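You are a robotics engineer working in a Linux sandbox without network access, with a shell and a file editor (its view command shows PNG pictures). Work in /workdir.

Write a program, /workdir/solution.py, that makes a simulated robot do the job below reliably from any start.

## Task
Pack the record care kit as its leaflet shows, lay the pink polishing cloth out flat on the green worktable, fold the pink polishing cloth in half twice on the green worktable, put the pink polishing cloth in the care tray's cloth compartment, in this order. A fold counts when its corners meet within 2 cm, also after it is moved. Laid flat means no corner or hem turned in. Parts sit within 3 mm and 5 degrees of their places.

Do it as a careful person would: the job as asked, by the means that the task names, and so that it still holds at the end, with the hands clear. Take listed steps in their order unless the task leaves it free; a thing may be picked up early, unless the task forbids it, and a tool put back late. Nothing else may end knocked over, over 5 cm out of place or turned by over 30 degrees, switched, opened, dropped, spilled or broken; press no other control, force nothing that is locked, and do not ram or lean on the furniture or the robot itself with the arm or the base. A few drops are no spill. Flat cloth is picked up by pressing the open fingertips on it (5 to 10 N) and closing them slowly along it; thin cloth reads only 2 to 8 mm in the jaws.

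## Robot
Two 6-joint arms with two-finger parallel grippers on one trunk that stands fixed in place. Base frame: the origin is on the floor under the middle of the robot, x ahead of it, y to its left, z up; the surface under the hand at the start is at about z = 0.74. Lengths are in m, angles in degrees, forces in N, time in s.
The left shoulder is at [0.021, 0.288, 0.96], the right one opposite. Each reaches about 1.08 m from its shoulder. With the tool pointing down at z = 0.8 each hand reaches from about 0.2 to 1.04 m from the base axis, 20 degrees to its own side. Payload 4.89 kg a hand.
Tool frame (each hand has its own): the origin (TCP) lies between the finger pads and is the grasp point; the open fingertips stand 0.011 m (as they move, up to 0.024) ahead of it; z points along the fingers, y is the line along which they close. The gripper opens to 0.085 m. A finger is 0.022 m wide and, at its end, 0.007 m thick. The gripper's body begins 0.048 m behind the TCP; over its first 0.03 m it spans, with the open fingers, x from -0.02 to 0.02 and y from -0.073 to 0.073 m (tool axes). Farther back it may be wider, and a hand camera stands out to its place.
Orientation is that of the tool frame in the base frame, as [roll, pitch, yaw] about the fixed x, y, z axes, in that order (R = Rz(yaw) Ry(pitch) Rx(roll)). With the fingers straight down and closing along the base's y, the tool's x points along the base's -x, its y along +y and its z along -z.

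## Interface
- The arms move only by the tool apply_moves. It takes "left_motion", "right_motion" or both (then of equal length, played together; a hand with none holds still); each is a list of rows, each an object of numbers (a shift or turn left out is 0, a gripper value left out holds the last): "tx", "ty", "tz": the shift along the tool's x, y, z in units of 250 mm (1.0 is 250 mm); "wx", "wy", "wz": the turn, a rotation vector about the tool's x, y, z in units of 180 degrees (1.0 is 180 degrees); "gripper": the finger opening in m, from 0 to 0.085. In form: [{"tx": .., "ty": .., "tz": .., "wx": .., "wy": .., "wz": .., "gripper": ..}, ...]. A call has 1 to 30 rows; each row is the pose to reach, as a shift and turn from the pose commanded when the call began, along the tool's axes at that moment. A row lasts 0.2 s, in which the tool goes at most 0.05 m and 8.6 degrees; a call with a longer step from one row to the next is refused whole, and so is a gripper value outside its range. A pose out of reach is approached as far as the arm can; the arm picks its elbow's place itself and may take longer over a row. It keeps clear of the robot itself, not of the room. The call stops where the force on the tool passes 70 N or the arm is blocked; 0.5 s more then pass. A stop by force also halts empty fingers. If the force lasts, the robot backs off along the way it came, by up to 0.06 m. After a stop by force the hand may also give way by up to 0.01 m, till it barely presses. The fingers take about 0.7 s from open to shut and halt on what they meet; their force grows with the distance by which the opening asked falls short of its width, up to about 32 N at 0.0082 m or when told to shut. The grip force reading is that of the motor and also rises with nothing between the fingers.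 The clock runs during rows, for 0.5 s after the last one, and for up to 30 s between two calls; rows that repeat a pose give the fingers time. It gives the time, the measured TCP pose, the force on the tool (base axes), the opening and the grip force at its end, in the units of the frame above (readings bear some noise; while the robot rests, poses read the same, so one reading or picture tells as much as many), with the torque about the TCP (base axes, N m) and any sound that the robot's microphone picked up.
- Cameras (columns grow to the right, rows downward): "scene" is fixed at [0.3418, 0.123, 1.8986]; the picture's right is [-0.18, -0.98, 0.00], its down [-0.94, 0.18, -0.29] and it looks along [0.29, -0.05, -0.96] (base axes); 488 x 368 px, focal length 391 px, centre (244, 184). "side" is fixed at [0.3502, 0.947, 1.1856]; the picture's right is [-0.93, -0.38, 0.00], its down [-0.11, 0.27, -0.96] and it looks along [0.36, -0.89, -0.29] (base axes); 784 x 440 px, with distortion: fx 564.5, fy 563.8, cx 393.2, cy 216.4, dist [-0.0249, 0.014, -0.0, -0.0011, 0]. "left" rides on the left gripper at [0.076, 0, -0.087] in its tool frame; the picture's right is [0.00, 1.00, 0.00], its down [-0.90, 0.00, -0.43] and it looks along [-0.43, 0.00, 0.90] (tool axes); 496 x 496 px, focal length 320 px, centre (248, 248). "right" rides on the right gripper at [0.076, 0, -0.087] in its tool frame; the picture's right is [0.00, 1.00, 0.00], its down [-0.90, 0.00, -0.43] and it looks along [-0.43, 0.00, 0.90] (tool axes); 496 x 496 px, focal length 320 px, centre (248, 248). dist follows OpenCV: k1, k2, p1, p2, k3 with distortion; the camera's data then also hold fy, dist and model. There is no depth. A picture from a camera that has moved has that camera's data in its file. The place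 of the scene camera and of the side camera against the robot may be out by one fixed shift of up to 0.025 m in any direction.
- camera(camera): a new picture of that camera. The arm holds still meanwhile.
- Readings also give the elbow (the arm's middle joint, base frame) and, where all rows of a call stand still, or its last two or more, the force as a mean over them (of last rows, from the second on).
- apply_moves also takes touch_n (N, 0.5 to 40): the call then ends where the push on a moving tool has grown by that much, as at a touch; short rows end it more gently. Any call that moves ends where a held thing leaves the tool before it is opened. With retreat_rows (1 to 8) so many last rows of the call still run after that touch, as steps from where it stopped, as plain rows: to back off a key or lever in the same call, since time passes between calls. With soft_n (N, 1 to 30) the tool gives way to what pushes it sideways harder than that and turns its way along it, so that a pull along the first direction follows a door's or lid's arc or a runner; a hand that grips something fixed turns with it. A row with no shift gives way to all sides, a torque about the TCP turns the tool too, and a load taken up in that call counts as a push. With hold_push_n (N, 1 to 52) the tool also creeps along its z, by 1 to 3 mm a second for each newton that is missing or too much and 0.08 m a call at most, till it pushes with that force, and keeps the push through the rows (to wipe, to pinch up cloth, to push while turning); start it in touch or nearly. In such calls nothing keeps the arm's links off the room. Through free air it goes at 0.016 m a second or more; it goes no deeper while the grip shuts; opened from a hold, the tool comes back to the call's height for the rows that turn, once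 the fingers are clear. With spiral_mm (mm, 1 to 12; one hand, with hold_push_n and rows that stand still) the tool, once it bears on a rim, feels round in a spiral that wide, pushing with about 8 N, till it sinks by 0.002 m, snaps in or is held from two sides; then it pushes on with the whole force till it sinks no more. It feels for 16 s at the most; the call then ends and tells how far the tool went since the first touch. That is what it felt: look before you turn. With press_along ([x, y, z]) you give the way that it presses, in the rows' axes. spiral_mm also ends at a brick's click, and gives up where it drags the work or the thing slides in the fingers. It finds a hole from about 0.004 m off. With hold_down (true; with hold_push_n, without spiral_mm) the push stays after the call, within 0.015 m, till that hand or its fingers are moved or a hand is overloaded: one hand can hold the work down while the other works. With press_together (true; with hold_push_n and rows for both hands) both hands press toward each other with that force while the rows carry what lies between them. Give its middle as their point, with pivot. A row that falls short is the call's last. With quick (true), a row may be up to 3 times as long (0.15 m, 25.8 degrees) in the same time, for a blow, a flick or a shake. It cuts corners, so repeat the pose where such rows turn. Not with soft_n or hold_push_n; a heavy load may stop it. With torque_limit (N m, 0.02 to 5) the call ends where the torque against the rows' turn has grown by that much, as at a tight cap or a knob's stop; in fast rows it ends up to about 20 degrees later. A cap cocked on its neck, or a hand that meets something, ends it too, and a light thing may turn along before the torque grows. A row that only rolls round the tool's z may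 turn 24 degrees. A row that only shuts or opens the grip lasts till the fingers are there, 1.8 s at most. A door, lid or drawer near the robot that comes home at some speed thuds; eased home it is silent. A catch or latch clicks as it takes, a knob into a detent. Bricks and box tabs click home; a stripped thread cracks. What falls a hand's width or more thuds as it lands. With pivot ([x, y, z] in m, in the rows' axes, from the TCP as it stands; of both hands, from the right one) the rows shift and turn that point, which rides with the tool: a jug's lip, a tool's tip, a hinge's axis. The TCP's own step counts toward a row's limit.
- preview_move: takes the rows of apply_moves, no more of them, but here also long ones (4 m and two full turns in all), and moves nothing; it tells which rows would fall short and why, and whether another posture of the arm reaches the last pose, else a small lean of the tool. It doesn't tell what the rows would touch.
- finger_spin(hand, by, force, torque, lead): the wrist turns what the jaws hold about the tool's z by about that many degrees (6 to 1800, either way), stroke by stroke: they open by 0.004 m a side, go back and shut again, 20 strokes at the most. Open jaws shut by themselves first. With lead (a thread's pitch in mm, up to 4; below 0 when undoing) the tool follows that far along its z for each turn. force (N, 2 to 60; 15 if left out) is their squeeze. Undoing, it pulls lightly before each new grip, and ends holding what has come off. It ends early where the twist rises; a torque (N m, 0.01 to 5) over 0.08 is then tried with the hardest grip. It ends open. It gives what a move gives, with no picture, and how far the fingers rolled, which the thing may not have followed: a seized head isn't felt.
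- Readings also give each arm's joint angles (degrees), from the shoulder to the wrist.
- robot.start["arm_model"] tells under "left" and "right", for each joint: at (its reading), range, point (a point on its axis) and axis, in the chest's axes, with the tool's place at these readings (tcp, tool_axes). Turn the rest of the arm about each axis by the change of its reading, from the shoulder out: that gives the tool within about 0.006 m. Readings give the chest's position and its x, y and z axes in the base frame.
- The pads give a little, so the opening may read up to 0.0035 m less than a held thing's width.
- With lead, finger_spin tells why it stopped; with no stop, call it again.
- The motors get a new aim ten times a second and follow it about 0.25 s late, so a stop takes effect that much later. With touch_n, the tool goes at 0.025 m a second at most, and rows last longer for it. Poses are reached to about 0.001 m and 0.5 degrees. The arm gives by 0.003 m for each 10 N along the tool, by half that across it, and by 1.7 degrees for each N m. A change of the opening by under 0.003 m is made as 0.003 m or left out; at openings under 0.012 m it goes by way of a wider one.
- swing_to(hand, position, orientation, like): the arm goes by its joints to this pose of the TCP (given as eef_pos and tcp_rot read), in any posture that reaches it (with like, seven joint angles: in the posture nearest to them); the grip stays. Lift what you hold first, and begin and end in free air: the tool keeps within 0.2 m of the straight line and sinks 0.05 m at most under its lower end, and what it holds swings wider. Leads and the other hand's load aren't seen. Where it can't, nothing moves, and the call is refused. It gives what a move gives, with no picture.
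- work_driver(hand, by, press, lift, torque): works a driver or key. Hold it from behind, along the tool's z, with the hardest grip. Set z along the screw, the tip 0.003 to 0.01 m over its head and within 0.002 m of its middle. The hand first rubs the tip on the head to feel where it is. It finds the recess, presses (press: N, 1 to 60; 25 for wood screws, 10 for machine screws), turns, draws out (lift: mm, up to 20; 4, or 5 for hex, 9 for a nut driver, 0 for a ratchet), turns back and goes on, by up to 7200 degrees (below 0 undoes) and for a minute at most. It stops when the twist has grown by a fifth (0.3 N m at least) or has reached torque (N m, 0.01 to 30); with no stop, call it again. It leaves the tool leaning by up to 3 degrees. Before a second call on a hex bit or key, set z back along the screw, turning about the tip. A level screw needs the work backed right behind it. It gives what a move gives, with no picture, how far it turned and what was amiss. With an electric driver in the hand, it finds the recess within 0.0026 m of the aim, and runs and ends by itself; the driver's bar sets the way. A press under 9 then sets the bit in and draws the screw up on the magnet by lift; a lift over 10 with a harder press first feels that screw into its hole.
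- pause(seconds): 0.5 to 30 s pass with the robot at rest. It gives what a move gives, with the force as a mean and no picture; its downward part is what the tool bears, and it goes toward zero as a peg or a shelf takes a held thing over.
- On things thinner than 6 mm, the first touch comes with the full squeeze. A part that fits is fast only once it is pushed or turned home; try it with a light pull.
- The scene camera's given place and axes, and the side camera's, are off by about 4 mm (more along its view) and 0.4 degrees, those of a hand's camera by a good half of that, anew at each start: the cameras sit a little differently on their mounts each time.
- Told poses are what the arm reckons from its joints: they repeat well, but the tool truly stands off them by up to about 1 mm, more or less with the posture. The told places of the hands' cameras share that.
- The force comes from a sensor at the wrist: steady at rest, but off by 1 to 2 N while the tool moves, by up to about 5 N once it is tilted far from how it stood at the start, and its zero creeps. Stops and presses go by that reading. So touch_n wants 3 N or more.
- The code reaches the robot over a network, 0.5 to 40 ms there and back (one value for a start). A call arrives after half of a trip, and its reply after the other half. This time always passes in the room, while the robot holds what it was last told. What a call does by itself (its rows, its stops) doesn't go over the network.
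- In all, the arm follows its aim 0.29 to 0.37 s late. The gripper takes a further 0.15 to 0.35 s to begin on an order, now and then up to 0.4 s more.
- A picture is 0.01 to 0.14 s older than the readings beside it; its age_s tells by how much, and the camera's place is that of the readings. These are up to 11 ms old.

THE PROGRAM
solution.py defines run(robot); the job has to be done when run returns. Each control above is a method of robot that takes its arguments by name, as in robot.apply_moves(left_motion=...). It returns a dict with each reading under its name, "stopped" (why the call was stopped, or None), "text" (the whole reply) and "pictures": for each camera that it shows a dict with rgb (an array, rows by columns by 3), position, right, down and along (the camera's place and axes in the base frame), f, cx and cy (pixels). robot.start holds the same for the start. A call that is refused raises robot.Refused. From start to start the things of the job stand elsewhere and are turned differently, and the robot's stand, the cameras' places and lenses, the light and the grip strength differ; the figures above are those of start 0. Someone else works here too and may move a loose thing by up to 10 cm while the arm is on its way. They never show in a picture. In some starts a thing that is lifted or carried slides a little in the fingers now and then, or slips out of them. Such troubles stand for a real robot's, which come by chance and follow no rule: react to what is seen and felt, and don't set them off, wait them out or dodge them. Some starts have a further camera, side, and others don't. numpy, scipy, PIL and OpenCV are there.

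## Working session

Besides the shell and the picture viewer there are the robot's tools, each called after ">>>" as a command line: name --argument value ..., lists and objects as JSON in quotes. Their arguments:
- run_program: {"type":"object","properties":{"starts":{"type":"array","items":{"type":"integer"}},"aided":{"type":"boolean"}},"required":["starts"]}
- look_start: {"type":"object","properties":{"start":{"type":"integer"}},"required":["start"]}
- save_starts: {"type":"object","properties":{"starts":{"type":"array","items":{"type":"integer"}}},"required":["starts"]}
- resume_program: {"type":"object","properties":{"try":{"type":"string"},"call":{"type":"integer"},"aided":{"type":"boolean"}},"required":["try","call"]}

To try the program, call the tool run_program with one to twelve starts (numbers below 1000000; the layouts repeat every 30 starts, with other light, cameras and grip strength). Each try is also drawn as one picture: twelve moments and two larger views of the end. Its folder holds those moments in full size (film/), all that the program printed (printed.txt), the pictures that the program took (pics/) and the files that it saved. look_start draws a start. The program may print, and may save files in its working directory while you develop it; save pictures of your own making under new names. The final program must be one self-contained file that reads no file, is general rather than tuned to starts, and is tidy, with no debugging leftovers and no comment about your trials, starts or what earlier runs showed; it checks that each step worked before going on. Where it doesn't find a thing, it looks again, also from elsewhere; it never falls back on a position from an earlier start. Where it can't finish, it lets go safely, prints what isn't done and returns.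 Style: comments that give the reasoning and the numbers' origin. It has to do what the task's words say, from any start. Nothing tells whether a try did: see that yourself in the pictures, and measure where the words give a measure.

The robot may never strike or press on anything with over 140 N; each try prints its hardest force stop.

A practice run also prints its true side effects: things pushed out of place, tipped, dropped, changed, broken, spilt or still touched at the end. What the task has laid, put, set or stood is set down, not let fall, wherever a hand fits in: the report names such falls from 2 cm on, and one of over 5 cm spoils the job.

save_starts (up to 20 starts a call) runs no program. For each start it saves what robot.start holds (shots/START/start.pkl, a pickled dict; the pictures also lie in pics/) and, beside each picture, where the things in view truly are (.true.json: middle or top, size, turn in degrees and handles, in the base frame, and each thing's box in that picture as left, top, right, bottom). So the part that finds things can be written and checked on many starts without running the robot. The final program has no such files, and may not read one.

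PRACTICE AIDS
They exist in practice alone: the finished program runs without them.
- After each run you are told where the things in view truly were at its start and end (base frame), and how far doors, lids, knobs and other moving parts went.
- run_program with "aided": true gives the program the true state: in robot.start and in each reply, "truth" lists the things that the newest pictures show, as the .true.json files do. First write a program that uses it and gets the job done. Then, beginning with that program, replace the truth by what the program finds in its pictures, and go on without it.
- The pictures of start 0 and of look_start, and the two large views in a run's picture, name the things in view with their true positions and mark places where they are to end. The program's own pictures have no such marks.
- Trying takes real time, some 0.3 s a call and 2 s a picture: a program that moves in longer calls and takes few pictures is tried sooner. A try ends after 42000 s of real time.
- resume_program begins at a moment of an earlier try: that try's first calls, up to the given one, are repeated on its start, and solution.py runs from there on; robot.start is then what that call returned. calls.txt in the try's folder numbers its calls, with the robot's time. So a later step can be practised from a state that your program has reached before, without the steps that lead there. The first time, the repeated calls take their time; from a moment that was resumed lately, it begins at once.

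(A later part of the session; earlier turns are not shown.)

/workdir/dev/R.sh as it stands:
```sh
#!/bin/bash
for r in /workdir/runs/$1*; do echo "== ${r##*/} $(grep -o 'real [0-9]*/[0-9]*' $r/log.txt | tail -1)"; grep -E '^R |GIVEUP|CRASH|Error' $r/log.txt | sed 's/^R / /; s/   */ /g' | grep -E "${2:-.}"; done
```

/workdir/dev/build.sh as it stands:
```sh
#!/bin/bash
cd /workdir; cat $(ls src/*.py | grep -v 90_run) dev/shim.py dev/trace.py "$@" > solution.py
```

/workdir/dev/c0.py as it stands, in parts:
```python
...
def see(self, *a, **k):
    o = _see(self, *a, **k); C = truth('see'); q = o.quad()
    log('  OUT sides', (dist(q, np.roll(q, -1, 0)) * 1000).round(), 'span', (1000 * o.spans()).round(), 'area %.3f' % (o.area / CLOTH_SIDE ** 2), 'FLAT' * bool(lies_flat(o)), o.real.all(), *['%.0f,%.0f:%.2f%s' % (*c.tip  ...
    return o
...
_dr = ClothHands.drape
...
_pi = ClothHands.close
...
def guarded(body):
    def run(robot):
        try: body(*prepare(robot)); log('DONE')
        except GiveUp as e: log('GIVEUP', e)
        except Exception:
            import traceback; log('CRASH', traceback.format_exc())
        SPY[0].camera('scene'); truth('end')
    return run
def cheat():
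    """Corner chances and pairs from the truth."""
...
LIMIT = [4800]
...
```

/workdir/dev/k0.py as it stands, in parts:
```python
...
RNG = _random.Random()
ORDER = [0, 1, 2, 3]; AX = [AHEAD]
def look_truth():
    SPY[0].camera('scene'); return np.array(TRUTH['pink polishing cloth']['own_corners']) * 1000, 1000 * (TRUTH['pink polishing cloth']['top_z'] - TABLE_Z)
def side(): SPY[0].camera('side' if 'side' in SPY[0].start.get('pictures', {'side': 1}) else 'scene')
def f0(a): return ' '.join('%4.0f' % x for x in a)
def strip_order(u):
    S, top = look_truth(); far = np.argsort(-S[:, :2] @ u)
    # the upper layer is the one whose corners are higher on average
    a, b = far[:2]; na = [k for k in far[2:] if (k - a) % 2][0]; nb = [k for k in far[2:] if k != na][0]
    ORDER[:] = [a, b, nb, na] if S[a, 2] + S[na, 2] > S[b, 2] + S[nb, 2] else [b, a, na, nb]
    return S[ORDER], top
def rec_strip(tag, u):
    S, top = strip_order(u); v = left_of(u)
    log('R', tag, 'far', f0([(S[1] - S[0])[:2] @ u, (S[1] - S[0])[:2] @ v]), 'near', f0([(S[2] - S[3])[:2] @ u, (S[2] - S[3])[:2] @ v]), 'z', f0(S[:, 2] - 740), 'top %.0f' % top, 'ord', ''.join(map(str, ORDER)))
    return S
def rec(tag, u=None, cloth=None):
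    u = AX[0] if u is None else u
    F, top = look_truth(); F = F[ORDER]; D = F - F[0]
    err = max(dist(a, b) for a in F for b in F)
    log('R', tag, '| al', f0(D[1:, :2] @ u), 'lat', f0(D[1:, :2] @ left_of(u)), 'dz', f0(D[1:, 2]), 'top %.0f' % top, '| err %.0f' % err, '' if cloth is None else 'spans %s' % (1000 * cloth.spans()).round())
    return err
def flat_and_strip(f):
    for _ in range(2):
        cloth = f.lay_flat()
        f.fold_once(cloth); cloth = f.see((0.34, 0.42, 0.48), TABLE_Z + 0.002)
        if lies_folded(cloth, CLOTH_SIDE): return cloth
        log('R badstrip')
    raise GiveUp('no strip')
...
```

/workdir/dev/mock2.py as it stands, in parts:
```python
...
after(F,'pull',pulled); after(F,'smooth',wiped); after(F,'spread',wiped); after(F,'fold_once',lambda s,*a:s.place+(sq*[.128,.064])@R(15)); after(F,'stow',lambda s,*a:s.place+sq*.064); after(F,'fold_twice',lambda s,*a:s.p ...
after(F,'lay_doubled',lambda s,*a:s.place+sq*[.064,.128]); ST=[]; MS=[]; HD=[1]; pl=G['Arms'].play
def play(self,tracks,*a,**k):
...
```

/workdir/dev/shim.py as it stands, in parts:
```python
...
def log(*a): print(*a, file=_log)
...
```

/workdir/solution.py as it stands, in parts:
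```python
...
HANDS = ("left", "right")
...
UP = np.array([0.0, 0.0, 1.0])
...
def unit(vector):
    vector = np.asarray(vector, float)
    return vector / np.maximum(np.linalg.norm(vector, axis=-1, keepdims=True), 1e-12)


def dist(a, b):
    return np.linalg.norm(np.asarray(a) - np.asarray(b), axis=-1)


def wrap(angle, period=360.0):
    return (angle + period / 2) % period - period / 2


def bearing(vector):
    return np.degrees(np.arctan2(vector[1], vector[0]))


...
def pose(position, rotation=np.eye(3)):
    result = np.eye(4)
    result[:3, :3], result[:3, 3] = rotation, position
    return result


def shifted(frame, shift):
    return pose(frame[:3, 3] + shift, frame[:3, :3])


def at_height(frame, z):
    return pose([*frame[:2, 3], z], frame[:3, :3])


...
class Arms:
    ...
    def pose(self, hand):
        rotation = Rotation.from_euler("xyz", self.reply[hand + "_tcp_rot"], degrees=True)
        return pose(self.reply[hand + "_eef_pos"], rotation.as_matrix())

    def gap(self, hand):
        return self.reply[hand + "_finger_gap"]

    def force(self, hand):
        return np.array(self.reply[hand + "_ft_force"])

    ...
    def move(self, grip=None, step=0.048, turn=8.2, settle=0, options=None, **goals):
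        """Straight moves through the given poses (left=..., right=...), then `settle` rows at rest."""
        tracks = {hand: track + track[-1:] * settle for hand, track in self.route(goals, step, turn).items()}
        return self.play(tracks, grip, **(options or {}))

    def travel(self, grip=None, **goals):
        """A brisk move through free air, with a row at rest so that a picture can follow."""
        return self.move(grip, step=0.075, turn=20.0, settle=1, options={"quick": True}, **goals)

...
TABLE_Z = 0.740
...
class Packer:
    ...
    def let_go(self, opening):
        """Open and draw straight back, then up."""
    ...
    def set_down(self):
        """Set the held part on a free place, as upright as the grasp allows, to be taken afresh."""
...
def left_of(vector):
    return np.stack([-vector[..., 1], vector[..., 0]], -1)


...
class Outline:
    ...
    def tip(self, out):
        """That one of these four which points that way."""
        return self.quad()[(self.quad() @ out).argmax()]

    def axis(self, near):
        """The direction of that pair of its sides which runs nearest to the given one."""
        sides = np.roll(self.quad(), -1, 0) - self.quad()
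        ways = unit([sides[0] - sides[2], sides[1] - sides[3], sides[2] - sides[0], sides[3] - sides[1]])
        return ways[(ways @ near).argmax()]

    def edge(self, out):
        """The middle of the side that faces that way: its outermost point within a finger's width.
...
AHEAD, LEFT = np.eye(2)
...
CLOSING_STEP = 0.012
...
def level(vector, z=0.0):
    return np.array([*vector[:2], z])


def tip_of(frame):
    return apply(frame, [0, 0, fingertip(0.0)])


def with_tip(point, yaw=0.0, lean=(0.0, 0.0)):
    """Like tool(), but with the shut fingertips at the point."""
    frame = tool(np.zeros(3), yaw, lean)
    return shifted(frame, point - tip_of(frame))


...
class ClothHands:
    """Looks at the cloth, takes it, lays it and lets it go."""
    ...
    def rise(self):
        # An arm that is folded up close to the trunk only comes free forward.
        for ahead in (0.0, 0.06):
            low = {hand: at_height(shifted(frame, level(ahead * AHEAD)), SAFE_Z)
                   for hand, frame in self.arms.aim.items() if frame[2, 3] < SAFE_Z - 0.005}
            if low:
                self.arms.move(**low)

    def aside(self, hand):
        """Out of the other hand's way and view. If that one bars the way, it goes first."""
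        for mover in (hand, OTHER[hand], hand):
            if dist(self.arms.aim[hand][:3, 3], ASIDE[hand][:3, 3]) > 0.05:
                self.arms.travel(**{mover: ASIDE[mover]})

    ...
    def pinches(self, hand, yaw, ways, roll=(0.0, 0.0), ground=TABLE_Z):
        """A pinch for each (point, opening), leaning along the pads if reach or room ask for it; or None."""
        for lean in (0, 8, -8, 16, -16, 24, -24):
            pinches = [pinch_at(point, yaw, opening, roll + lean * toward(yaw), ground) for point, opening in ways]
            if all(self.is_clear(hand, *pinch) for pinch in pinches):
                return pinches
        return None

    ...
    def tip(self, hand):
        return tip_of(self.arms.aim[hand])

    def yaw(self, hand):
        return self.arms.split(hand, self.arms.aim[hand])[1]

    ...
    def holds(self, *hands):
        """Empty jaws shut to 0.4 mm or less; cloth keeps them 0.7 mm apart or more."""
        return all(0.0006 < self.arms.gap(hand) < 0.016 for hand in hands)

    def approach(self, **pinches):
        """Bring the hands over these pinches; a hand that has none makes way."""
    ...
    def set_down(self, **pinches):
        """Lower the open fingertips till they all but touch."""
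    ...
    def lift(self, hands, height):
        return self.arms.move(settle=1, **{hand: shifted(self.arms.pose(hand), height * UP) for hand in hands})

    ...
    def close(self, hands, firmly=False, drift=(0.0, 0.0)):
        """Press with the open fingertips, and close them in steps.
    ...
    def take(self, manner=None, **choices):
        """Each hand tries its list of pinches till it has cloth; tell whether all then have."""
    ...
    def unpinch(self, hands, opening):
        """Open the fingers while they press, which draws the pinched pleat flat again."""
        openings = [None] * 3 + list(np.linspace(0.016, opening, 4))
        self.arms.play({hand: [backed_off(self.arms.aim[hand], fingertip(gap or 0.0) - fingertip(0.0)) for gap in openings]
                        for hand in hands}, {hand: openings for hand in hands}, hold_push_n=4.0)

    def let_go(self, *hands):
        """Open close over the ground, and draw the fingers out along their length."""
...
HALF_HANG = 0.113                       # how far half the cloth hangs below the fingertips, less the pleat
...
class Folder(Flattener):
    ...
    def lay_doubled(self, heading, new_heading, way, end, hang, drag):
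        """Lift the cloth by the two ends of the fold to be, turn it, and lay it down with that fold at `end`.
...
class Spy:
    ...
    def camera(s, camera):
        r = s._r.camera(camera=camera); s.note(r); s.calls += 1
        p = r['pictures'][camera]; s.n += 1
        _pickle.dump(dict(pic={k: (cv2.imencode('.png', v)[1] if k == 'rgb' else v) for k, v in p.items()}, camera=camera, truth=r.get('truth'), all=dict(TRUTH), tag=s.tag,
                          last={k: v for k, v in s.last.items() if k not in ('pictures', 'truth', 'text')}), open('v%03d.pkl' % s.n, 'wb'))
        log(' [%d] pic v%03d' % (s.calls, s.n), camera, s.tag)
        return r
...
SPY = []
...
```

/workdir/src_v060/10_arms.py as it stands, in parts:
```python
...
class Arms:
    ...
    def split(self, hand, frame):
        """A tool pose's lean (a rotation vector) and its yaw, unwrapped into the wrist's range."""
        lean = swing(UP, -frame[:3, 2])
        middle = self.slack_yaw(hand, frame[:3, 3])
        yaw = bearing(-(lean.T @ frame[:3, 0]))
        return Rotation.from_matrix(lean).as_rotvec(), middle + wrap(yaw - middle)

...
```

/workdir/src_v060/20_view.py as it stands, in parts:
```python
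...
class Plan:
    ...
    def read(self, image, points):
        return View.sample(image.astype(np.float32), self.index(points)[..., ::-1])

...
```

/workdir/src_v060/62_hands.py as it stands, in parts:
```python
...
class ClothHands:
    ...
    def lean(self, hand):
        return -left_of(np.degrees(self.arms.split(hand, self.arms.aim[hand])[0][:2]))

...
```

```bash
cd /workdir; for n in 063 064 065; do dev/R.sh $n | cut -c1-120; stat -c '%y' runs/${n}_*/solution.py runs/${n}_*/v001.pkl runs/${n}_*/log.txt | cut -c12-19 | tr '\n' ' '; echo; done
```

```text
== 063_start883 real 1/300
 STATE 061_start883:80 0.0002
 VAR off 0.014 0.011 True
 strip [132. 271.] far -21 18 near -16 -4 z 2 1 1 2 top 19 ord 0123
 pinch 2.7 2.0 len 8 -13 8 -8 gath 24 25 23 25
 hang | al -21 -27 -35 lat -3 -4 1 dz -5 -24 -2 top 161 | err 36 
 lay | al 1 16 -11 lat 1 -7 -1 dz -5 -7 -7 top 35 | err 27 
 free | al 0 14 -12 lat 1 -7 0 dz -6 -8 -8 top 23 | err 27 spans [131. 144.]
 stowed | al 25 28 14 lat -30 -35 -25 dz 14 19 -1 top 44 | err 49 spans [151. 157.]
18:44:21 18:47:25 18:51:21 
== 064_start913 real 2/176
 STATE 061_start913:77 0.0003
 VAR off 0.014 0.008 False
 strip [131. 263.] far -13 -4 near -7 -2 z 4 2 1 2 top 12 ord 0123
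 pinch 2.4 3.2 len 1 -12 6 -1 gath 16 3 9 19
 hang | al -25 -41 -30 lat -46 -40 -0 dz -22 -22 0 top 149 | err 61 
 lay | al 25 25 -11 lat -44 -37 4 dz 1 0 0 top 33 | err 60 
 free | al 26 26 -11 lat -43 -36 5 dz 1 0 0 top 29 | err 61 spans [144. 158.]
18:51:56 18:54:56 18:56:51 
== 065_start421 real 1/268
 STATE 061_start421:99 0.0004
 VAR shove 0.011 0.008 False
 strip [134. 261.] far -5 -2 near -0 -1 z 6 4 1 3 top 14 ord 0123
 shoved [134. 262.] far -4 -1 near -0 -1 z 6 4 1 3 top 11 ord 0123
 pinch 3.0 3.0 len -0 -4 2 1 gath 16 13 18 22
 hang | al -0 -22 -29 lat -6 0 -0 dz -7 -8 -3 top 150 | err 29 
 lay | al 0 -4 -13 lat -2 1 3 dz -2 -5 -8 top 22 | err 15 
 free | al 1 -4 -13 lat -2 1 3 dz -2 -5 -8 top 18 | err 16 spans [134. 135.]
 stowed | al 1 -3 -8 lat -3 -1 0 dz -2 -5 -8 top 37 | err 11 spans [136. 139.]
18:57:21 19:01:38 19:05:12 
```

```bash
cd /workdir; cat > dev/dl.py <<'E'
import re,glob,sys,numpy as np
def C(l): return np.array([[float(x) for x in w.split(',')] for w in l.split()[2:6]])
for d in sorted(sum((glob.glob(f'/workdir/runs/{p}_*') for p in sys.argv[1:]),[])):
    L=open(d+'/log.txt').read().split('\n')
    for i,l in enumerate(L):
        if not l.startswith('> fold_once'): continue
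        flat=C([x for x in L[:i] if x.startswith('CLOTH')][-1]); nx=[x for x in L[i:] if x.startswith('CLOTH')][:3]
        if len(nx)<3 or 'hanging' not in nx[0]: continue
        P=[x for x in L[i:] if 'PINCH' in x][0]; m=re.findall(r'[lr] (-?\d+),(-?\d+) g\d+ lean(\d+) -> ([\d.]+)',P)
        if len(m)<2: continue
        pl,pr=[np.array([float(a),float(b)]) for a,b,_,_ in m]
        o=np.argsort(-flat[:,0]); far=sorted(o[:2],key=lambda k:-flat[k,1]); near=sorted(o[2:],key=lambda k:-flat[k,1])  # left, right
        e=(pl-pr)/np.linalg.norm(pl-pr); n=np.array([e[1],-e[0]])
        sh=[(flat[far[k]]-flat[near[k]])[:2]@e for k in (0,1)]
        off=[((flat[far[k]]+flat[near[k]])[:2]/2-p)@n for k,p in enumerate((pl,pr))]
        dep=[((flat[far[k]]+flat[near[k]])[:2]/2-p)@e*(1-2*k) for k,p in enumerate((pl,pr))]
        u=np.array([np.cos(np.radians(15)),np.sin(np.radians(15))])
        s=' '.join('|%4.0f %4.0f'%tuple((C(x)[far[k]]-C(x)[near[k]])[:2]@u for k in (0,1)) for x in nx)
        print(d[14:].replace('_start',':').ljust(8),'c%d%d'%(far[0],far[1]),'shear %3.0f %3.0f'%tuple(sh),'off %3.0f %3.0f'%tuple(off),'dep %3.0f %3.0f'%tuple(dep),'hd %3.0f'%np.degrees(np.arctan2(e[1],e[0])),'gap',m[0][3],m[1][3],s)
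E
python dev/dl.py 058 059 060 061
```

```text
058:242  c12 shear -12   5 off  -2   2 dep   7  10 hd  92 gap 2.8 2.8 | -14    2 |  -6    3 |  -5    3
058:247  c12 shear -10  -1 off  -2  -1 dep   9  12 hd  93 gap 2.9 2.9 |  -7   -6 |  -5   -4 |  -5   -4
058:271  c12 shear  -4   1 off  -1  -1 dep  11  12 hd  90 gap 2.8 2.4 |  -7   -3 |  -3   -1 |  -3   -1
058:277  c12 shear  -4   3 off  -1   1 dep  10   9 hd  90 gap 2.4 2.4 |  -5   -5 |  -4   -1 |  -4   -1
058:301  c12 shear -10   5 off   1   0 dep  10  11 hd  89 gap 2.8 2.8 |  -7   -4 |  -3    0 |  -3    0
058:307  c12 shear  -3   5 off  -1  -0 dep  12   8 hd  89 gap 2.7 2.7 |  -4   -3 |  -3    0 |  -3    0
058:331  c12 shear -12  -2 off  -8   1 dep   7  12 hd  87 gap 2.8 2.8 |  -8   -3 |  -3   -1 |  -3   -1
058:361  c12 shear  -0   1 off  -0  -0 dep  12  12 hd  90 gap 2.7 2.7 |  -5   -4 |  -4   -2 |  -3   -2
058:733  c12 shear -14  -6 off  -1  -1 dep   5  17 hd 102 gap 2.7 2.7 | -17   -9 | -12   -5 | -12   -6
058:763  c12 shear  -2  -7 off  -2   1 dep   5   7 hd  90 gap 2.7 2.7 | -16   -7 |  -8   -4 |  -8   -4
058:793  c12 shear -12  -1 off  -2  -0 dep   9   8 hd  95 gap 2.7 2.4 | -11   -5 |  -8   -5 |  -7   -6
058:823  c12 shear -15  -7 off  -2  -3 dep   6  16 hd 101 gap 2.7 2.7 | -17   -9 | -12   -4 | -12   -6
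059:391  c12 shear  -9   6 off  -0   0 dep  11  10 hd  90 gap 2.9 2.9 |  -6   -4 |  -4   -1 |  -4   -0
059:51   c12 shear  -4  -9 off  -0  -1 dep   9  10 hd  90 gap 2.7 2.7 |  -5   -8 |  -4   -2 |  -4   -3
059:64   c23 shear   2   6 off   1   0 dep   8  11 hd  95 gap 2.7 2.7 |   1    2 |   3    1 |   3    0
059:66   c23 shear   5   4 off   0   1 dep   8   9 hd  93 gap 2.4 2.7 |   4   -3 |   2   -2 |   2   -2
059:80   c12 shear  -6   3 off  -1  -2 dep  12  10 hd  90 gap 2.9 2.9 |  -6   -4 |  -3   -1 |  -3   -2
059:853  c12 shear -14  -6 off  -1  -1 dep   7  16 hd  99 gap 2.9 2.9 | -17   -9 | -13   -6 | -13   -6
059:93   c12 shear  -9  -2 off  -8  -1 dep   7  12 hd  86 gap 2.4 2.4 |  -7   -4 |  -5   -1 |  -4   -1
060:110  c12 shear  -9  -2 off   0  -1 dep   8  12 hd  96 gap 2.4 2.4 | -11   -4 |  -6   -3 |  -5   -3
060:123  c12 shear  -2  -2 off  -1  -2 dep  13  11 hd  91 gap 2.9 2.9 |  -6   -5 |  -3   -1 |  -4   -1
060:124  c12 shear  -7  -9 off  -0  -0 dep   8  13 hd  90 gap 2.8 2.8 | -12  -19 |  -7   -6 |  -8   -6
060:126  c23 shear   5  -5 off  -1  -2 dep  10   8 hd  91 gap 2.5 2.8 |   1   -1 |   1    0 |   1   -1
060:140  c12 shear  -8  -1 off  -1  -2 dep  10  11 hd  93 gap 2.8 2.8 | -10   -5 |  -7   -4 |  -8   -4
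060:351  c12 shear  -3  -1 off  -1  -1 dep  11  11 hd  91 gap 2.7 2.7 |  -5   -3 |  -4   -1 |  -4   -1
060:421  c12 shear   2   1 off  -2  -1 dep  11  12 hd  89 gap 2.3 2.7 |  -5   -4 |  -2   -1 |  -2   -1
060:451  c12 shear  -2   9 off   0   2 dep   9   9 hd  89 gap 2.7 2.4 |  -7   -3 |  -2   -1 |  -2   -1
060:883  c12 shear -15  -8 off  -1  -3 dep   9  15 hd 101 gap 2.7 2.3 | -16   -7 | -10   -4 | -11   -4
060:913  c12 shear -14  -6 off  -3  -3 dep   7  15 hd 101 gap 2.8 2.4 | -17   -8 | -13   -7 | -12   -7
060:94   c23 shear   4   5 off  -2  -2 dep   9  11 hd  97 gap 2.4 2.7 |   1    4 |   4    2 |   3    2
060:96   c23 shear   4   4 off   2  -1 dep   9  10 hd  94 gap 2.8 2.8 |   8    2 |   5    3 |   6    3
061:123  c12 shear  -3  -2 off   1  -1 dep  12  11 hd  92 gap 2.9 2.9 |  -6   -4 |  -3   -2 |  -3   -2
061:124  c12 shear  -4  -8 off  -1   0 dep   7  13 hd  89 gap 2.8 2.8 | -12  -17 |  -8   -8 |  -7   -7
061:126  c23 shear   2   1 off  -1  -0 dep   9  12 hd  92 gap 2.8 2.5 |   2    3 |   3    1 |   2    1
061:140  c12 shear  -7  -1 off  -1  -2 dep  10  12 hd  92 gap 2.8 2.8 | -10   -6 |  -6   -3 |  -6   -2
061:351  c12 shear  -3  -1 off   0  -1 dep  12  12 hd  89 gap 2.5 2.5 |  -5   -4 |  -4   -1 |  -4   -2
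061:421  c12 shear  -6  -0 off  -0   0 dep  10  11 hd  87 gap 2.7 2.7 |  -7   -2 |  -5   -0 |  -5   -0
061:451  c12 shear  -5   1 off   0   1 dep   9  11 hd  88 gap 2.7 2.4 |  -6   -1 |  -4    0 |  -4    0
061:883  c12 shear -13  -5 off  -1  -2 dep   7  16 hd 103 gap 2.7 2.3 | -15   -8 | -11   -3 | -11   -5
061:913  c12 shear -15  -7 off  -2  -3 dep   7  14 hd 104 gap 2.8 2.8 | -17   -8 | -13   -7 | -13   -7
061:94   c23 shear   1   2 off  -1  -2 dep   9  12 hd  98 gap 2.7 2.7 |   1    1 |   4    0 |   5    0
061:96   c12 shear  -7  -3 off  -1  -1 dep   9  13 hd  86 gap 2.8 2.8 |  -6   -6 |  -6   -2 |  -6   -3
```

```bash
cd /workdir; cat > dev/d2.py <<'E'
import re,glob,sys,numpy as np
def C(l): return np.array([[float(x) for x in w.split(',')] for w in l.split()[2:6]])
rows=[]
for d in sorted(sum((glob.glob(f'/workdir/runs/{p}_*') for p in sys.argv[1:]),[])):
    L=open(d+'/log.txt').read().split('\n')
    for i,l in enumerate(L):
        if not l.startswith('> fold_twice'): continue
        S=C([x for x in L[:i] if x.startswith('CLOTH')][-1]); j=next((k for k in range(i+1,len(L)) if L[k].startswith('< fold_twice')),None)
        if j is None: continue
        seg=L[i:j]; P=[x for x in seg if 'PINCH' in x]; 
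        if not P: continue
        m=re.findall(r'[lr] (-?\d+),(-?\d+) g(\d+) lean(\d+) -> ([\d.]+)',P[0])
        if len(m)<2: continue
        pl,pr=[np.array([float(a),float(b)]) for a,b,*_ in m]; out=(pl-pr)/np.linalg.norm(pl-pr); u=np.array([out[1],-out[0]])
        if u[0]<0: u=-u
        far=np.argsort(-S[:,:2]@u); a,b=far[:2]; na=[k for k in far[2:] if (k-a)%2][0]; nb=[k for k in far[2:] if k!=na][0]
        O=[a,b,nb,na] if S[a,2]+S[na,2]>S[b,2]+S[nb,2] else [b,a,na,nb]
        S=S[O]; T=[C(x)[O] for x in seg if x.startswith('CLOTH taken')]; H=[C(x)[O] for x in seg if x.startswith('CLOTH hanging')]
        F=next((C(x)[O] for x in L[j:] if x.startswith('CLOTH see')),None)
        if not T or not H or F is None: continue
        mt=((S[0]+S[3])[:2]/2-pl)@u; ml=((S[1]+S[2])[:2]/2-pl)@u; ot=((S[0]+S[3])[:2]/2-pl)@out; ol=((S[1]+S[2])[:2]/2-pl)@out
        g=[abs((S[k,:2]-pl)@u)-abs((T[0][k,:2]-pl)@u) for k in range(4)]
        err=max(np.linalg.norm(p-q) for p in F for q in F)
        print(d[14:].replace('_start',':').ljust(8),'g'+m[0][2],m[0][4],m[1][4],'n%d'%len(P),'mid top %3.0f low %3.0f'%(mt,ml),'hem %3.0f %3.0f'%(ot,ol),'gath',*['%3.0f'%x for x in g],'dz',*['%4.0f'%x for x in H[0][1:,2]-H[0][0,2]],'err %3.0f'%err)
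E
python dev/d2.py 056 058 059 060
```

```text
056:122  g66 4.3 3.6 n1 mid top  -0 low  -4 hem   6   4 gath  33  30  27  32 dz   -2  -29  -11 err  25
056:127  g80 4.0 3.2 n1 mid top  -1 low -10 hem   6   1 gath  33  32  23  33 dz    5  -26   -8 err  26
056:151  g80 4.0 3.3 n1 mid top  -1 low  -4 hem   6   5 gath  32  29  24  33 dz   -3  -22   -7 err  21
056:152  g66 4.0 3.2 n1 mid top   1 low  -3 hem   4   3 gath  32  30  26  31 dz   -7  -23   -7 err  24
056:157  g81 4.2 3.0 n1 mid top  -0 low  -2 hem   4   4 gath  34  31  37  39 dz   -2   -4   -3 err  32
056:231  g81 4.0 2.7 n1 mid top   2 low   0 hem  14  13 gath  35  33  32  51 dz   -3  -11    7 err  25
056:261  g81 4.0 3.2 n1 mid top  -0 low  -3 hem  14  12 gath  31  29  26  33 dz   -5  -23   -5 err  29
056:493  g47 2.3 3.1 n1 mid top   2 low  -8 hem   6   4 gath  18   8   9  40 dz  -16  -19   -6 err  23
056:523  g46 2.9 3.9 n1 mid top   1 low  -8 hem   5   3 gath  17   5   8  19 dz  -15  -26  -10 err  26
056:553  g46 2.7 3.1 n1 mid top   2 low  -9 hem   4   2 gath  19   4   5  16 dz   -6  -22   -5 err  58
056:583  g46 2.4 2.8 n1 mid top   0 low  -9 hem   4   2 gath  18   5   6  18 dz  -16  -19   -3 err  29
058:242  g58 3.2 3.6 n1 mid top  -1 low  -2 hem   3  -0 gath  23  19  30  32 dz   -7  -11   -4 err  21
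058:247  g67 3.8 4.5 n1 mid top  -1 low  -6 hem   2   2 gath  30  20  27  33 dz  -18  -26   -9 err  27
058:271  g58 3.6 3.6 n1 mid top  -3 low  -4 hem   5   3 gath  31  31  17  23 dz   -3  -35  -16 err  35
058:277  g58 3.1 3.1 n1 mid top  -0 low  -3 hem   4   2 gath  33  31  25  25 dz   -3  -40  -35 err  25
058:301  g58 3.2 2.8 n1 mid top  -2 low  -4 hem   4   1 gath  31  29  17  21 dz   -5  -32  -19 err  33
058:307  g59 4.3 3.2 n1 mid top   1 low  -1 hem   2   2 gath  18  16  22  35 dz   -6   -7   11 err  24
058:331  g66 4.0 4.0 n1 mid top  -0 low  -2 hem   1  -0 gath  31  32  35  39 dz   -5  -32   -6 err  43
058:361  g66 3.6 4.8 n1 mid top  -3 low  -5 hem   3   1 gath  31  29  23  36 dz   -4  -32   -6 err  46
058:733  g66 3.6 3.6 n1 mid top  -2 low -11 hem   3   0 gath  31  24  21  34 dz   -2  -30   -7 err  43
058:763  g58 4.0 3.5 n1 mid top   2 low  -4 hem   5   3 gath  20  17  24  30 dz   -1   -8   13 err  29
058:793  g66 4.1 3.6 n1 mid top   1 low  -6 hem   4   4 gath  33  20  26  31 dz  -16  -26  -10 err  28
058:823  g58 3.1 4.3 n1 mid top   1 low  -8 hem   4   2 gath  17  14  23  35 dz  -18  -23    4 err  35
059:391  g50 3.5 2.4 n1 mid top  -0 low  -2 hem   4   2 gath  15  13  19  22 dz  -14  -15   -8 err  18
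059:51   g54 2.4 4.5 n1 mid top   2 low  -2 hem   3   2 gath  17  14  16  16 dz  -26  -26  -10 err  89
059:64   g53 2.7 4.7 n1 mid top   0 low   2 hem   3   4 gath  17  17  13  16 dz  -27  -27   -8 err  44
059:66   g50 6.0 4.0 n1 mid top  -0 low  -0 hem   3   4 gath  16  16  16  16 dz  -10  -11   -7 err  12
059:80   g54 3.2 2.9 n1 mid top  -1 low  -4 hem   4   1 gath  16  15  22  22 dz   -2  -10  -10 err  11
059:853  g50 2.3 3.2 n1 mid top   0 low  -9 hem   3   1 gath  16  11  15  21 dz  -20  -20    1 err  85
059:93   g53 3.8 2.8 n1 mid top  -2 low  -4 hem   4   3 gath  32  31  16  19 dz   -7  -40  -16 err  40
060:110  g48 2.8 3.5 n2 mid top  -1 low  -5 hem   3   2 gath  16  11  22  22 dz  -28  -28   -2 err  96
060:123  g47 2.9 2.9 n2 mid top   1 low  -2 hem   3   1 gath  18   3   6  20 dz  -26  -59  -41 err  61
060:124  g48 4.0 3.2 n1 mid top   2 low  -5 hem   3   1 gath  19  15  17  18 dz   -6  -10    0 err  17
060:126  g47 5.9 3.1 n1 mid top   1 low   0 hem   4   3 gath  17  16  16  16 dz  -13  -15  -12 err   9
060:140  g47 2.4 3.2 n2 mid top   0 low  -6 hem   3   2 gath  20  10  21  23 dz  -17  -30  -28 err  20
060:351  g47 3.2 2.7 n1 mid top  -0 low  -3 hem   5   3 gath  16  12  19  21 dz  -13  -15  -10 err  21
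060:421  g48 4.2 4.2 n1 mid top  -1 low  -2 hem   3   1 gath  17  17  19  20 dz   -5   -7   -2 err  12
060:451  g47 3.2 2.7 n1 mid top  -1 low  -2 hem   2  -2 gath  17  15  21  22 dz  -13  -14   -8 err  33
060:883  g47 3.1 2.7 n1 mid top   1 low  -7 hem   5   3 gath  17  13  19  20 dz   -9  -13   -6 err  20
060:913  g48 2.8 3.2 n2 mid top   0 low  -9 hem   4   1 gath  16   3  10  20 dz  -33  -35  -13 err  61
060:94   g48 2.7 2.7 n2 mid top  -2 low   1 hem   3   3 gath  18  19  17  20 dz  -23  -20  -11 err  27
060:96   g47 3.2 2.8 n1 mid top  -4 low   0 hem   3   3 gath  13  12  19  20 dz  -35  -14  -19 err  50
```

```bash
cd /workdir; for d in runs/06[01]_*; do echo "${d:5} $(grep -B4 -m1 '^< lay_flat' $d/log.txt | grep '^CLOTH' | tail -1 | sed 's/.*open//') $(awk '/^> lay_flat/{f=1} /^< lay_flat/{exit} f&&/^> (spread|pull|smooth)/{printf "%s ", substr($2,1,2)}' $d/log.txt)"; done; cd dev; SPAN=0.32 python tv.py 4 061_start883:$(grep -m1 '^ \[80\] pic' ../runs/061_start883/log.txt | sed 's/.* v0*//; s/ .*//') 061_start124:$(grep -m1 '^ \[96\] pic' ../runs/061_start124/log.txt | sed 's/.* v0*//; s/ .*//') 061_start421:$(grep -m1 '^ \[99\] pic' ../runs/061_start421/log.txt | sed 's/.* v0*//; s/ .*//') 061_start94:$(grep -m1 '^ \[99\] pic' ../runs/061_start94/log.txt | sed 's/.* v0*//; s/ .*//')
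```

```text
060_start110  1.0 top 11 d 258 250 251 257 x 361 356 pu sp sm 
060_start123  0.99 top 8 d 253 257 255 257 x 363 360 pu sp sm 
060_start124  1.0 top 9 d 254 253 255 251 x 364 353 pu sp sm 
060_start126  0.97 top 13 d 248 247 258 249 x 354 354 pu sp sm sp 
060_start140  1.0 top 9 d 255 251 252 258 x 362 357 pu sp sm 
060_start351  1.0 top 7 d 254 255 254 257 x 362 359 pu sp sm 
060_start421  0.99 top 8 d 253 257 252 256 x 359 361 pu sp sm 
060_start451  0.98 top 16 d 251 248 248 259 x 354 357 pu sp 
060_start883  0.99 top 7 d 252 249 255 255 x 365 351 pu sm 
060_start913  0.99 top 7 d 253 247 256 255 x 364 350 pu sm 
060_start94  1.0 top 8 d 254 252 252 257 x 362 355 pu sp sm 
060_start96  1.0 top 9 d 253 249 254 254 x 362 352 pu sp sm 
061_start110  
061_start123  0.98 top 7 d 255 256 253 257 x 361 361 pu sp sm 
061_start124  1.0 top 9 d 254 254 256 250 x 364 354 pu sp sm 
061_start126  1.0 top 7 d 254 254 255 254 x 361 359 pu sp sm sp sm 
061_start140  1.0 top 9 d 255 252 251 258 x 361 357 pu sp sm 
061_start351  0.99 top 8 d 255 257 252 259 x 362 361 pu sp sm 
061_start421  1.0 top 7 d 255 252 255 258 x 363 358 pu sp sm 
061_start451  1.0 top 8 d 253 252 256 258 x 363 358 pu sp sm 
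061_start883  0.98 top 7 d 253 248 256 255 x 363 352 pu sm 
061_start913  0.98 top 7 d 252 247 256 255 x 364 350 pu sm 
061_start94  1.0 top 8 d 254 250 252 256 x 360 356 pu sp sm 
061_start96  0.99 top 10 d 250 252 256 257 x 362 355 pu sp sm 
```

View /tmp/m.png

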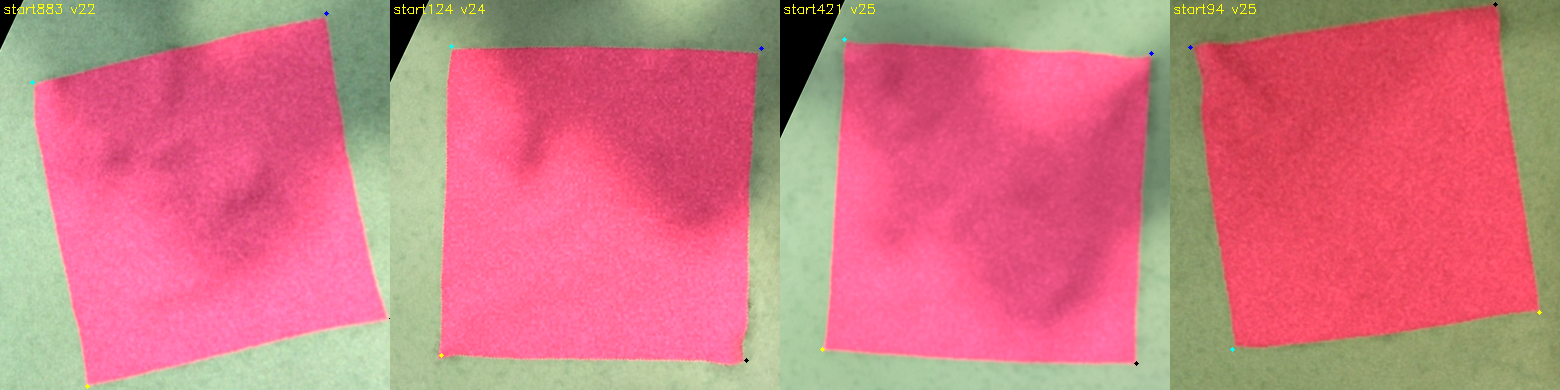

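```bash
cd /workdir; cat > dev/k3.py <<'E'
LIMIT[0] = 1050
cheat()
def now(): return _time.time() - SPY[0].t0
def probe(f, hand, point, yaw, depths=(0.004, 0.002, 0.0)):
    top = with_tip(level(point, TABLE_Z + 0.03), yaw)
    f.arms.move(grip={hand: 0.0}, settle=1, **{hand: [at_height(f.arms.aim[hand], max(f.arms.aim[hand][2, 3], top[2, 3])), top]})
    z0 = f.arms.force(hand)[2]; out = []
    for d in depths:
        f.arms.play({hand: [with_tip(level(point, TABLE_Z + d), yaw)] * 3}, sprung=True)
        out.append('%.1f@%.1f' % (1000 * (tip_of(f.arms.pose(hand))[2] - TABLE_Z), f.arms.force(hand)[2] - z0))
    f.arms.move(**{hand: top}); return ' '.join(out)
def probe_quarter(f, cloth):
    F = look_truth()[0] / 1000; out = unit(F[:, :2].mean(0) - cloth.middle); tip = cloth.tip(out); out = unit(tip - cloth.middle)
    hand = 'left'; yaw = wrap(bearing(out) - 90, 180); f.rise(); f.aside('right')
    f.arms.travel(grip={hand: 0.0}, left=with_tip(level(tip, TABLE_Z + 0.08), yaw))
    log('R depth', f0(np.sort((tip - F[:, :2]) @ out * 1000)))
    for name, d, ds in (('table', -0.03, (0.0, -0.002)), ('d15', 0.008, (0.003, 0.001, -0.001)), ('d25', 0.018, (0.003, 0.001, -0.001)), ('mid', 0.08, (0.003, 0.001, -0.001))):
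        log('R probe', name, probe(f, hand, tip - d * out, yaw, ds))
    f.rise(); rec('probed')
def finish_fold(f, heading, way):
    def dr(self, *a, **k):
        if not SPY[0].tag.startswith('fold_twice'): return _dr(self, *a, **k)
        side(); SPY[0].camera('left'); rec('hang'); x = _dr(self, *a, **k); SPY[0].camera('left'); return x
    ClothHands.drape = dr
    f.lay_doubled(heading, heading, way, f.spot + 0.075 * way, HALF_HANG, drag=0.125); f.let_go(*HANDS)
    cloth = f.see((0.34, 0.42), TABLE_Z + 0.004)
    if rec('free', cloth=cloth) < 50: probe_quarter(f, cloth)
def across(f, cloth):
    out = cloth.axis(LEFT); u = AX[0] = -left_of(out); heading, way = bearing(out), left_of(out)
    S = strip_order(u)[0]; inner = RNG.choice([0.026, 0.034]); lean = RNG.choice([30, 45]); opening = inner + 0.006
    hems = cloth.edge(out) - (inner - opening / 2) * out + 0.007 * u; fold = cloth.edge(-out) + 0.009 * out
    left = f.pinches('left', heading - 90, [(hems, opening)], 3 * out)
    if not f.take({'drift': -out}, left=left): log('R across missed'); f.let_go('left'); return
    T = look_truth()[0][ORDER]; log('R across %.0f %d gap %.1f' % (1000 * inner, lean, 1000 * f.arms.gap('left')), 'moved', f0((T - S)[:, :2] @ out), 'al', f0((T - S)[:, :2] @ u))
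    f.arms.move(left=with_tip(f.tip('left') + 0.004 * UP, f.yaw('left'), lean * out), step=0.02)
    right = f.pinches('right', heading, [(fold, 0.047)], -5 * out)[0]
    f.arms.travel(grip={'right': 0.047}, right=[shifted(right.frame, level(-0.08 * out, 0.16)), shifted(right.frame, 0.10 * UP)])
    log('R right down', f.set_down(right=right)); f.close(['right'], firmly=True)
    if f.holds(*HANDS): finish_fold(f, heading, way)
    else: f.let_go(*HANDS)
def stats(f, cloth):
    out = cloth.axis(LEFT); u = AX[0] = -left_of(out); heading, way = bearing(out), left_of(out)
    strip_order(u); last = False
    for k in range(9):
        global FIRM_PRESS, CLOSING_STEP
        S = look_truth()[0][ORDER] / 1000; mt, ml = (S[0] + S[3])[:2] / 2, (S[1] + S[2])[:2] / 2
        if k: cloth = f.see((0.34, 0.42), TABLE_Z + 0.002); out = cloth.axis(LEFT); heading, way = bearing(out), left_of(out); u = AX[0] = -way
        if max(dist(S[0], S[1]), dist(S[2], S[3])) > 0.018 or min(dist(S[0], S[3]), dist(S[1], S[2])) < 0.24: log('R spoilt'); return
        opening = RNG.choice([0.036, 0.042, 0.048, 0.054]); FIRM_PRESS = RNG.choice([10, 17, 28]); depth = RNG.choice([0.006, 0.012, 0.018]); w = RNG.choice([0.5, 1.0]); first = RNG.choice([0, 0, 0.010, 0.022])
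        e = cloth.edge(out); hems = e - depth * out + u * ((mt + w * (ml - mt) - e) @ u); fold = cloth.edge(-out) + 0.009 * out
        left = f.pinches('left', heading - 180, [(hems, opening)]); right = f.pinches('right', heading, [(fold, 0.047)], -5 * out)
        f.approach(left=left[0], right=right[0])
        if first:
            keep, FIRM_PRESS = FIRM_PRESS, 17; f.set_down(right=right[0]); _pi(f, ['right'], firmly=True); f.lift(['right'], first - 0.009); FIRM_PRESS = keep
            SPY[0].camera('left'); f.set_down(left=left[0]); _pi(f, ['left'], firmly=True)
        else:
            f.set_down(left=left[0], right=right[0]); _pi(f, HANDS, firmly=True)
        T = look_truth()[0][ORDER]; SPY[0].camera('left'); ln = lambda X: abs((X[:, :2] - 1000 * hems) @ u); gap = 1000 * f.arms.gap('left')
        log('R P', k, 'o%.0f F%d d%.0f w%.1f first%.0f' % (1000 * opening, FIRM_PRESS, 1000 * depth, w, 1000 * first), 'delta %.0f' % (1000 * (ml - mt) @ u), 'gap %.1f %.1f' % (gap, 1000 * f.arms.gap('right')), 'gath', f0(ln(1000 * S) - ln(T)))
        FIRM_PRESS = 17
        if k >= 4 and gap >= 3.4 and f.holds(*HANDS): return finish_fold(f, heading, way)
        f.arms.move(step=0.01, **{h: shifted(f.arms.aim[h], (TABLE_Z + 0.005 - f.tip(h)[2]) * UP) for h in HANDS})
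        f.unpinch(HANDS, 0.060); f.lift(HANDS, 0.03)
def body(r, f):
    while now() < 850:
        cloth = flat_and_strip(f); SPY[0].tag = 'fold_twice'
        u = -left_of(cloth.axis(LEFT)); rec_strip('strip', u)
        (across if RNG.random() < 0.45 else stats)(f, cloth)
run = guarded(body)
E
dev/build.sh dev/c0.py dev/k0.py dev/k3.py; cp solution.py /tmp/sol_keep.py; for m in 0.0 1.0; do sed "s/RNG.random() < 0.45/$m < 0.45/; s/while now() < 850/for _ in range(1)/; s/log('R spoilt'); return/pass/; s/cloth=cloth) < 50/cloth=cloth) < 5000/; s/gap >= 3.4/True/" /tmp/sol_keep.py > solution.py; sed -i "s/after(F,'lay_doubled',lambda s,\*a:s.place+sq\*\[.064,.128\]); //" dev/mock2.py; python dev/mock2.py 1; grep -E '^R |GIVEUP|CRASH|Error|OVERS|line ' /tmp/mock/log.txt | cut -c1-150 | grep -v '| al'; done; cp /tmp/sol_keep.py solution.py
```

```text
1 sim time 202 max stretch 0.98
min stretch 0.18 least hand distance 0.037
R strip far   15 -208 near   95    5 z   20    1    1    1 top 56 ord 0213
R across 34 30 gap 1.6 moved    0    0    0    0 al    0    0    0    0
R right down True
R depth -167  -90  -86   -2
R probe table -0.1@0.0 -2.1@0.0
R probe d15 3.0@0.0 1.0@0.0 -1.0@0.0
R probe d25 3.0@0.0 1.0@0.0 -1.0@0.0
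R probe mid 3.0@0.0 1.0@0.0 -1.0@0.0
1 sim time 298 max stretch 0.98
min stretch 0.23 least hand distance 0.07
R strip far   15 -208 near   95    5 z   20    1    1    1 top 56 ord 0213
R P 0 o42 F17 d6 w1.0 first0 delta 55 gap 1.6 1.6 gath    0    0    0    0
R P 1 o54 F28 d6 w0.5 first22 delta 55 gap 1.6 1.6 gath    0    0    0    0
R P 2 o48 F28 d6 w1.0 first0 delta 55 gap 1.6 1.6 gath    0    0    0    0
R P 3 o42 F10 d6 w0.5 first0 delta 55 gap 1.6 1.6 gath    0    0    0    0
R P 4 o54 F17 d6 w1.0 first0 delta 55 gap 1.6 1.6 gath    0    0    0    0
R depth -167  -90  -86   -2
R probe table 0.0@0.0 -2.0@0.0
R probe d15 3.0@0.0 1.0@0.0 -1.0@0.0
R probe d25 3.0@0.0 1.0@0.0 -1.0@0.0
R probe mid 3.0@0.0 1.0@0.0 -1.0@0.0
```

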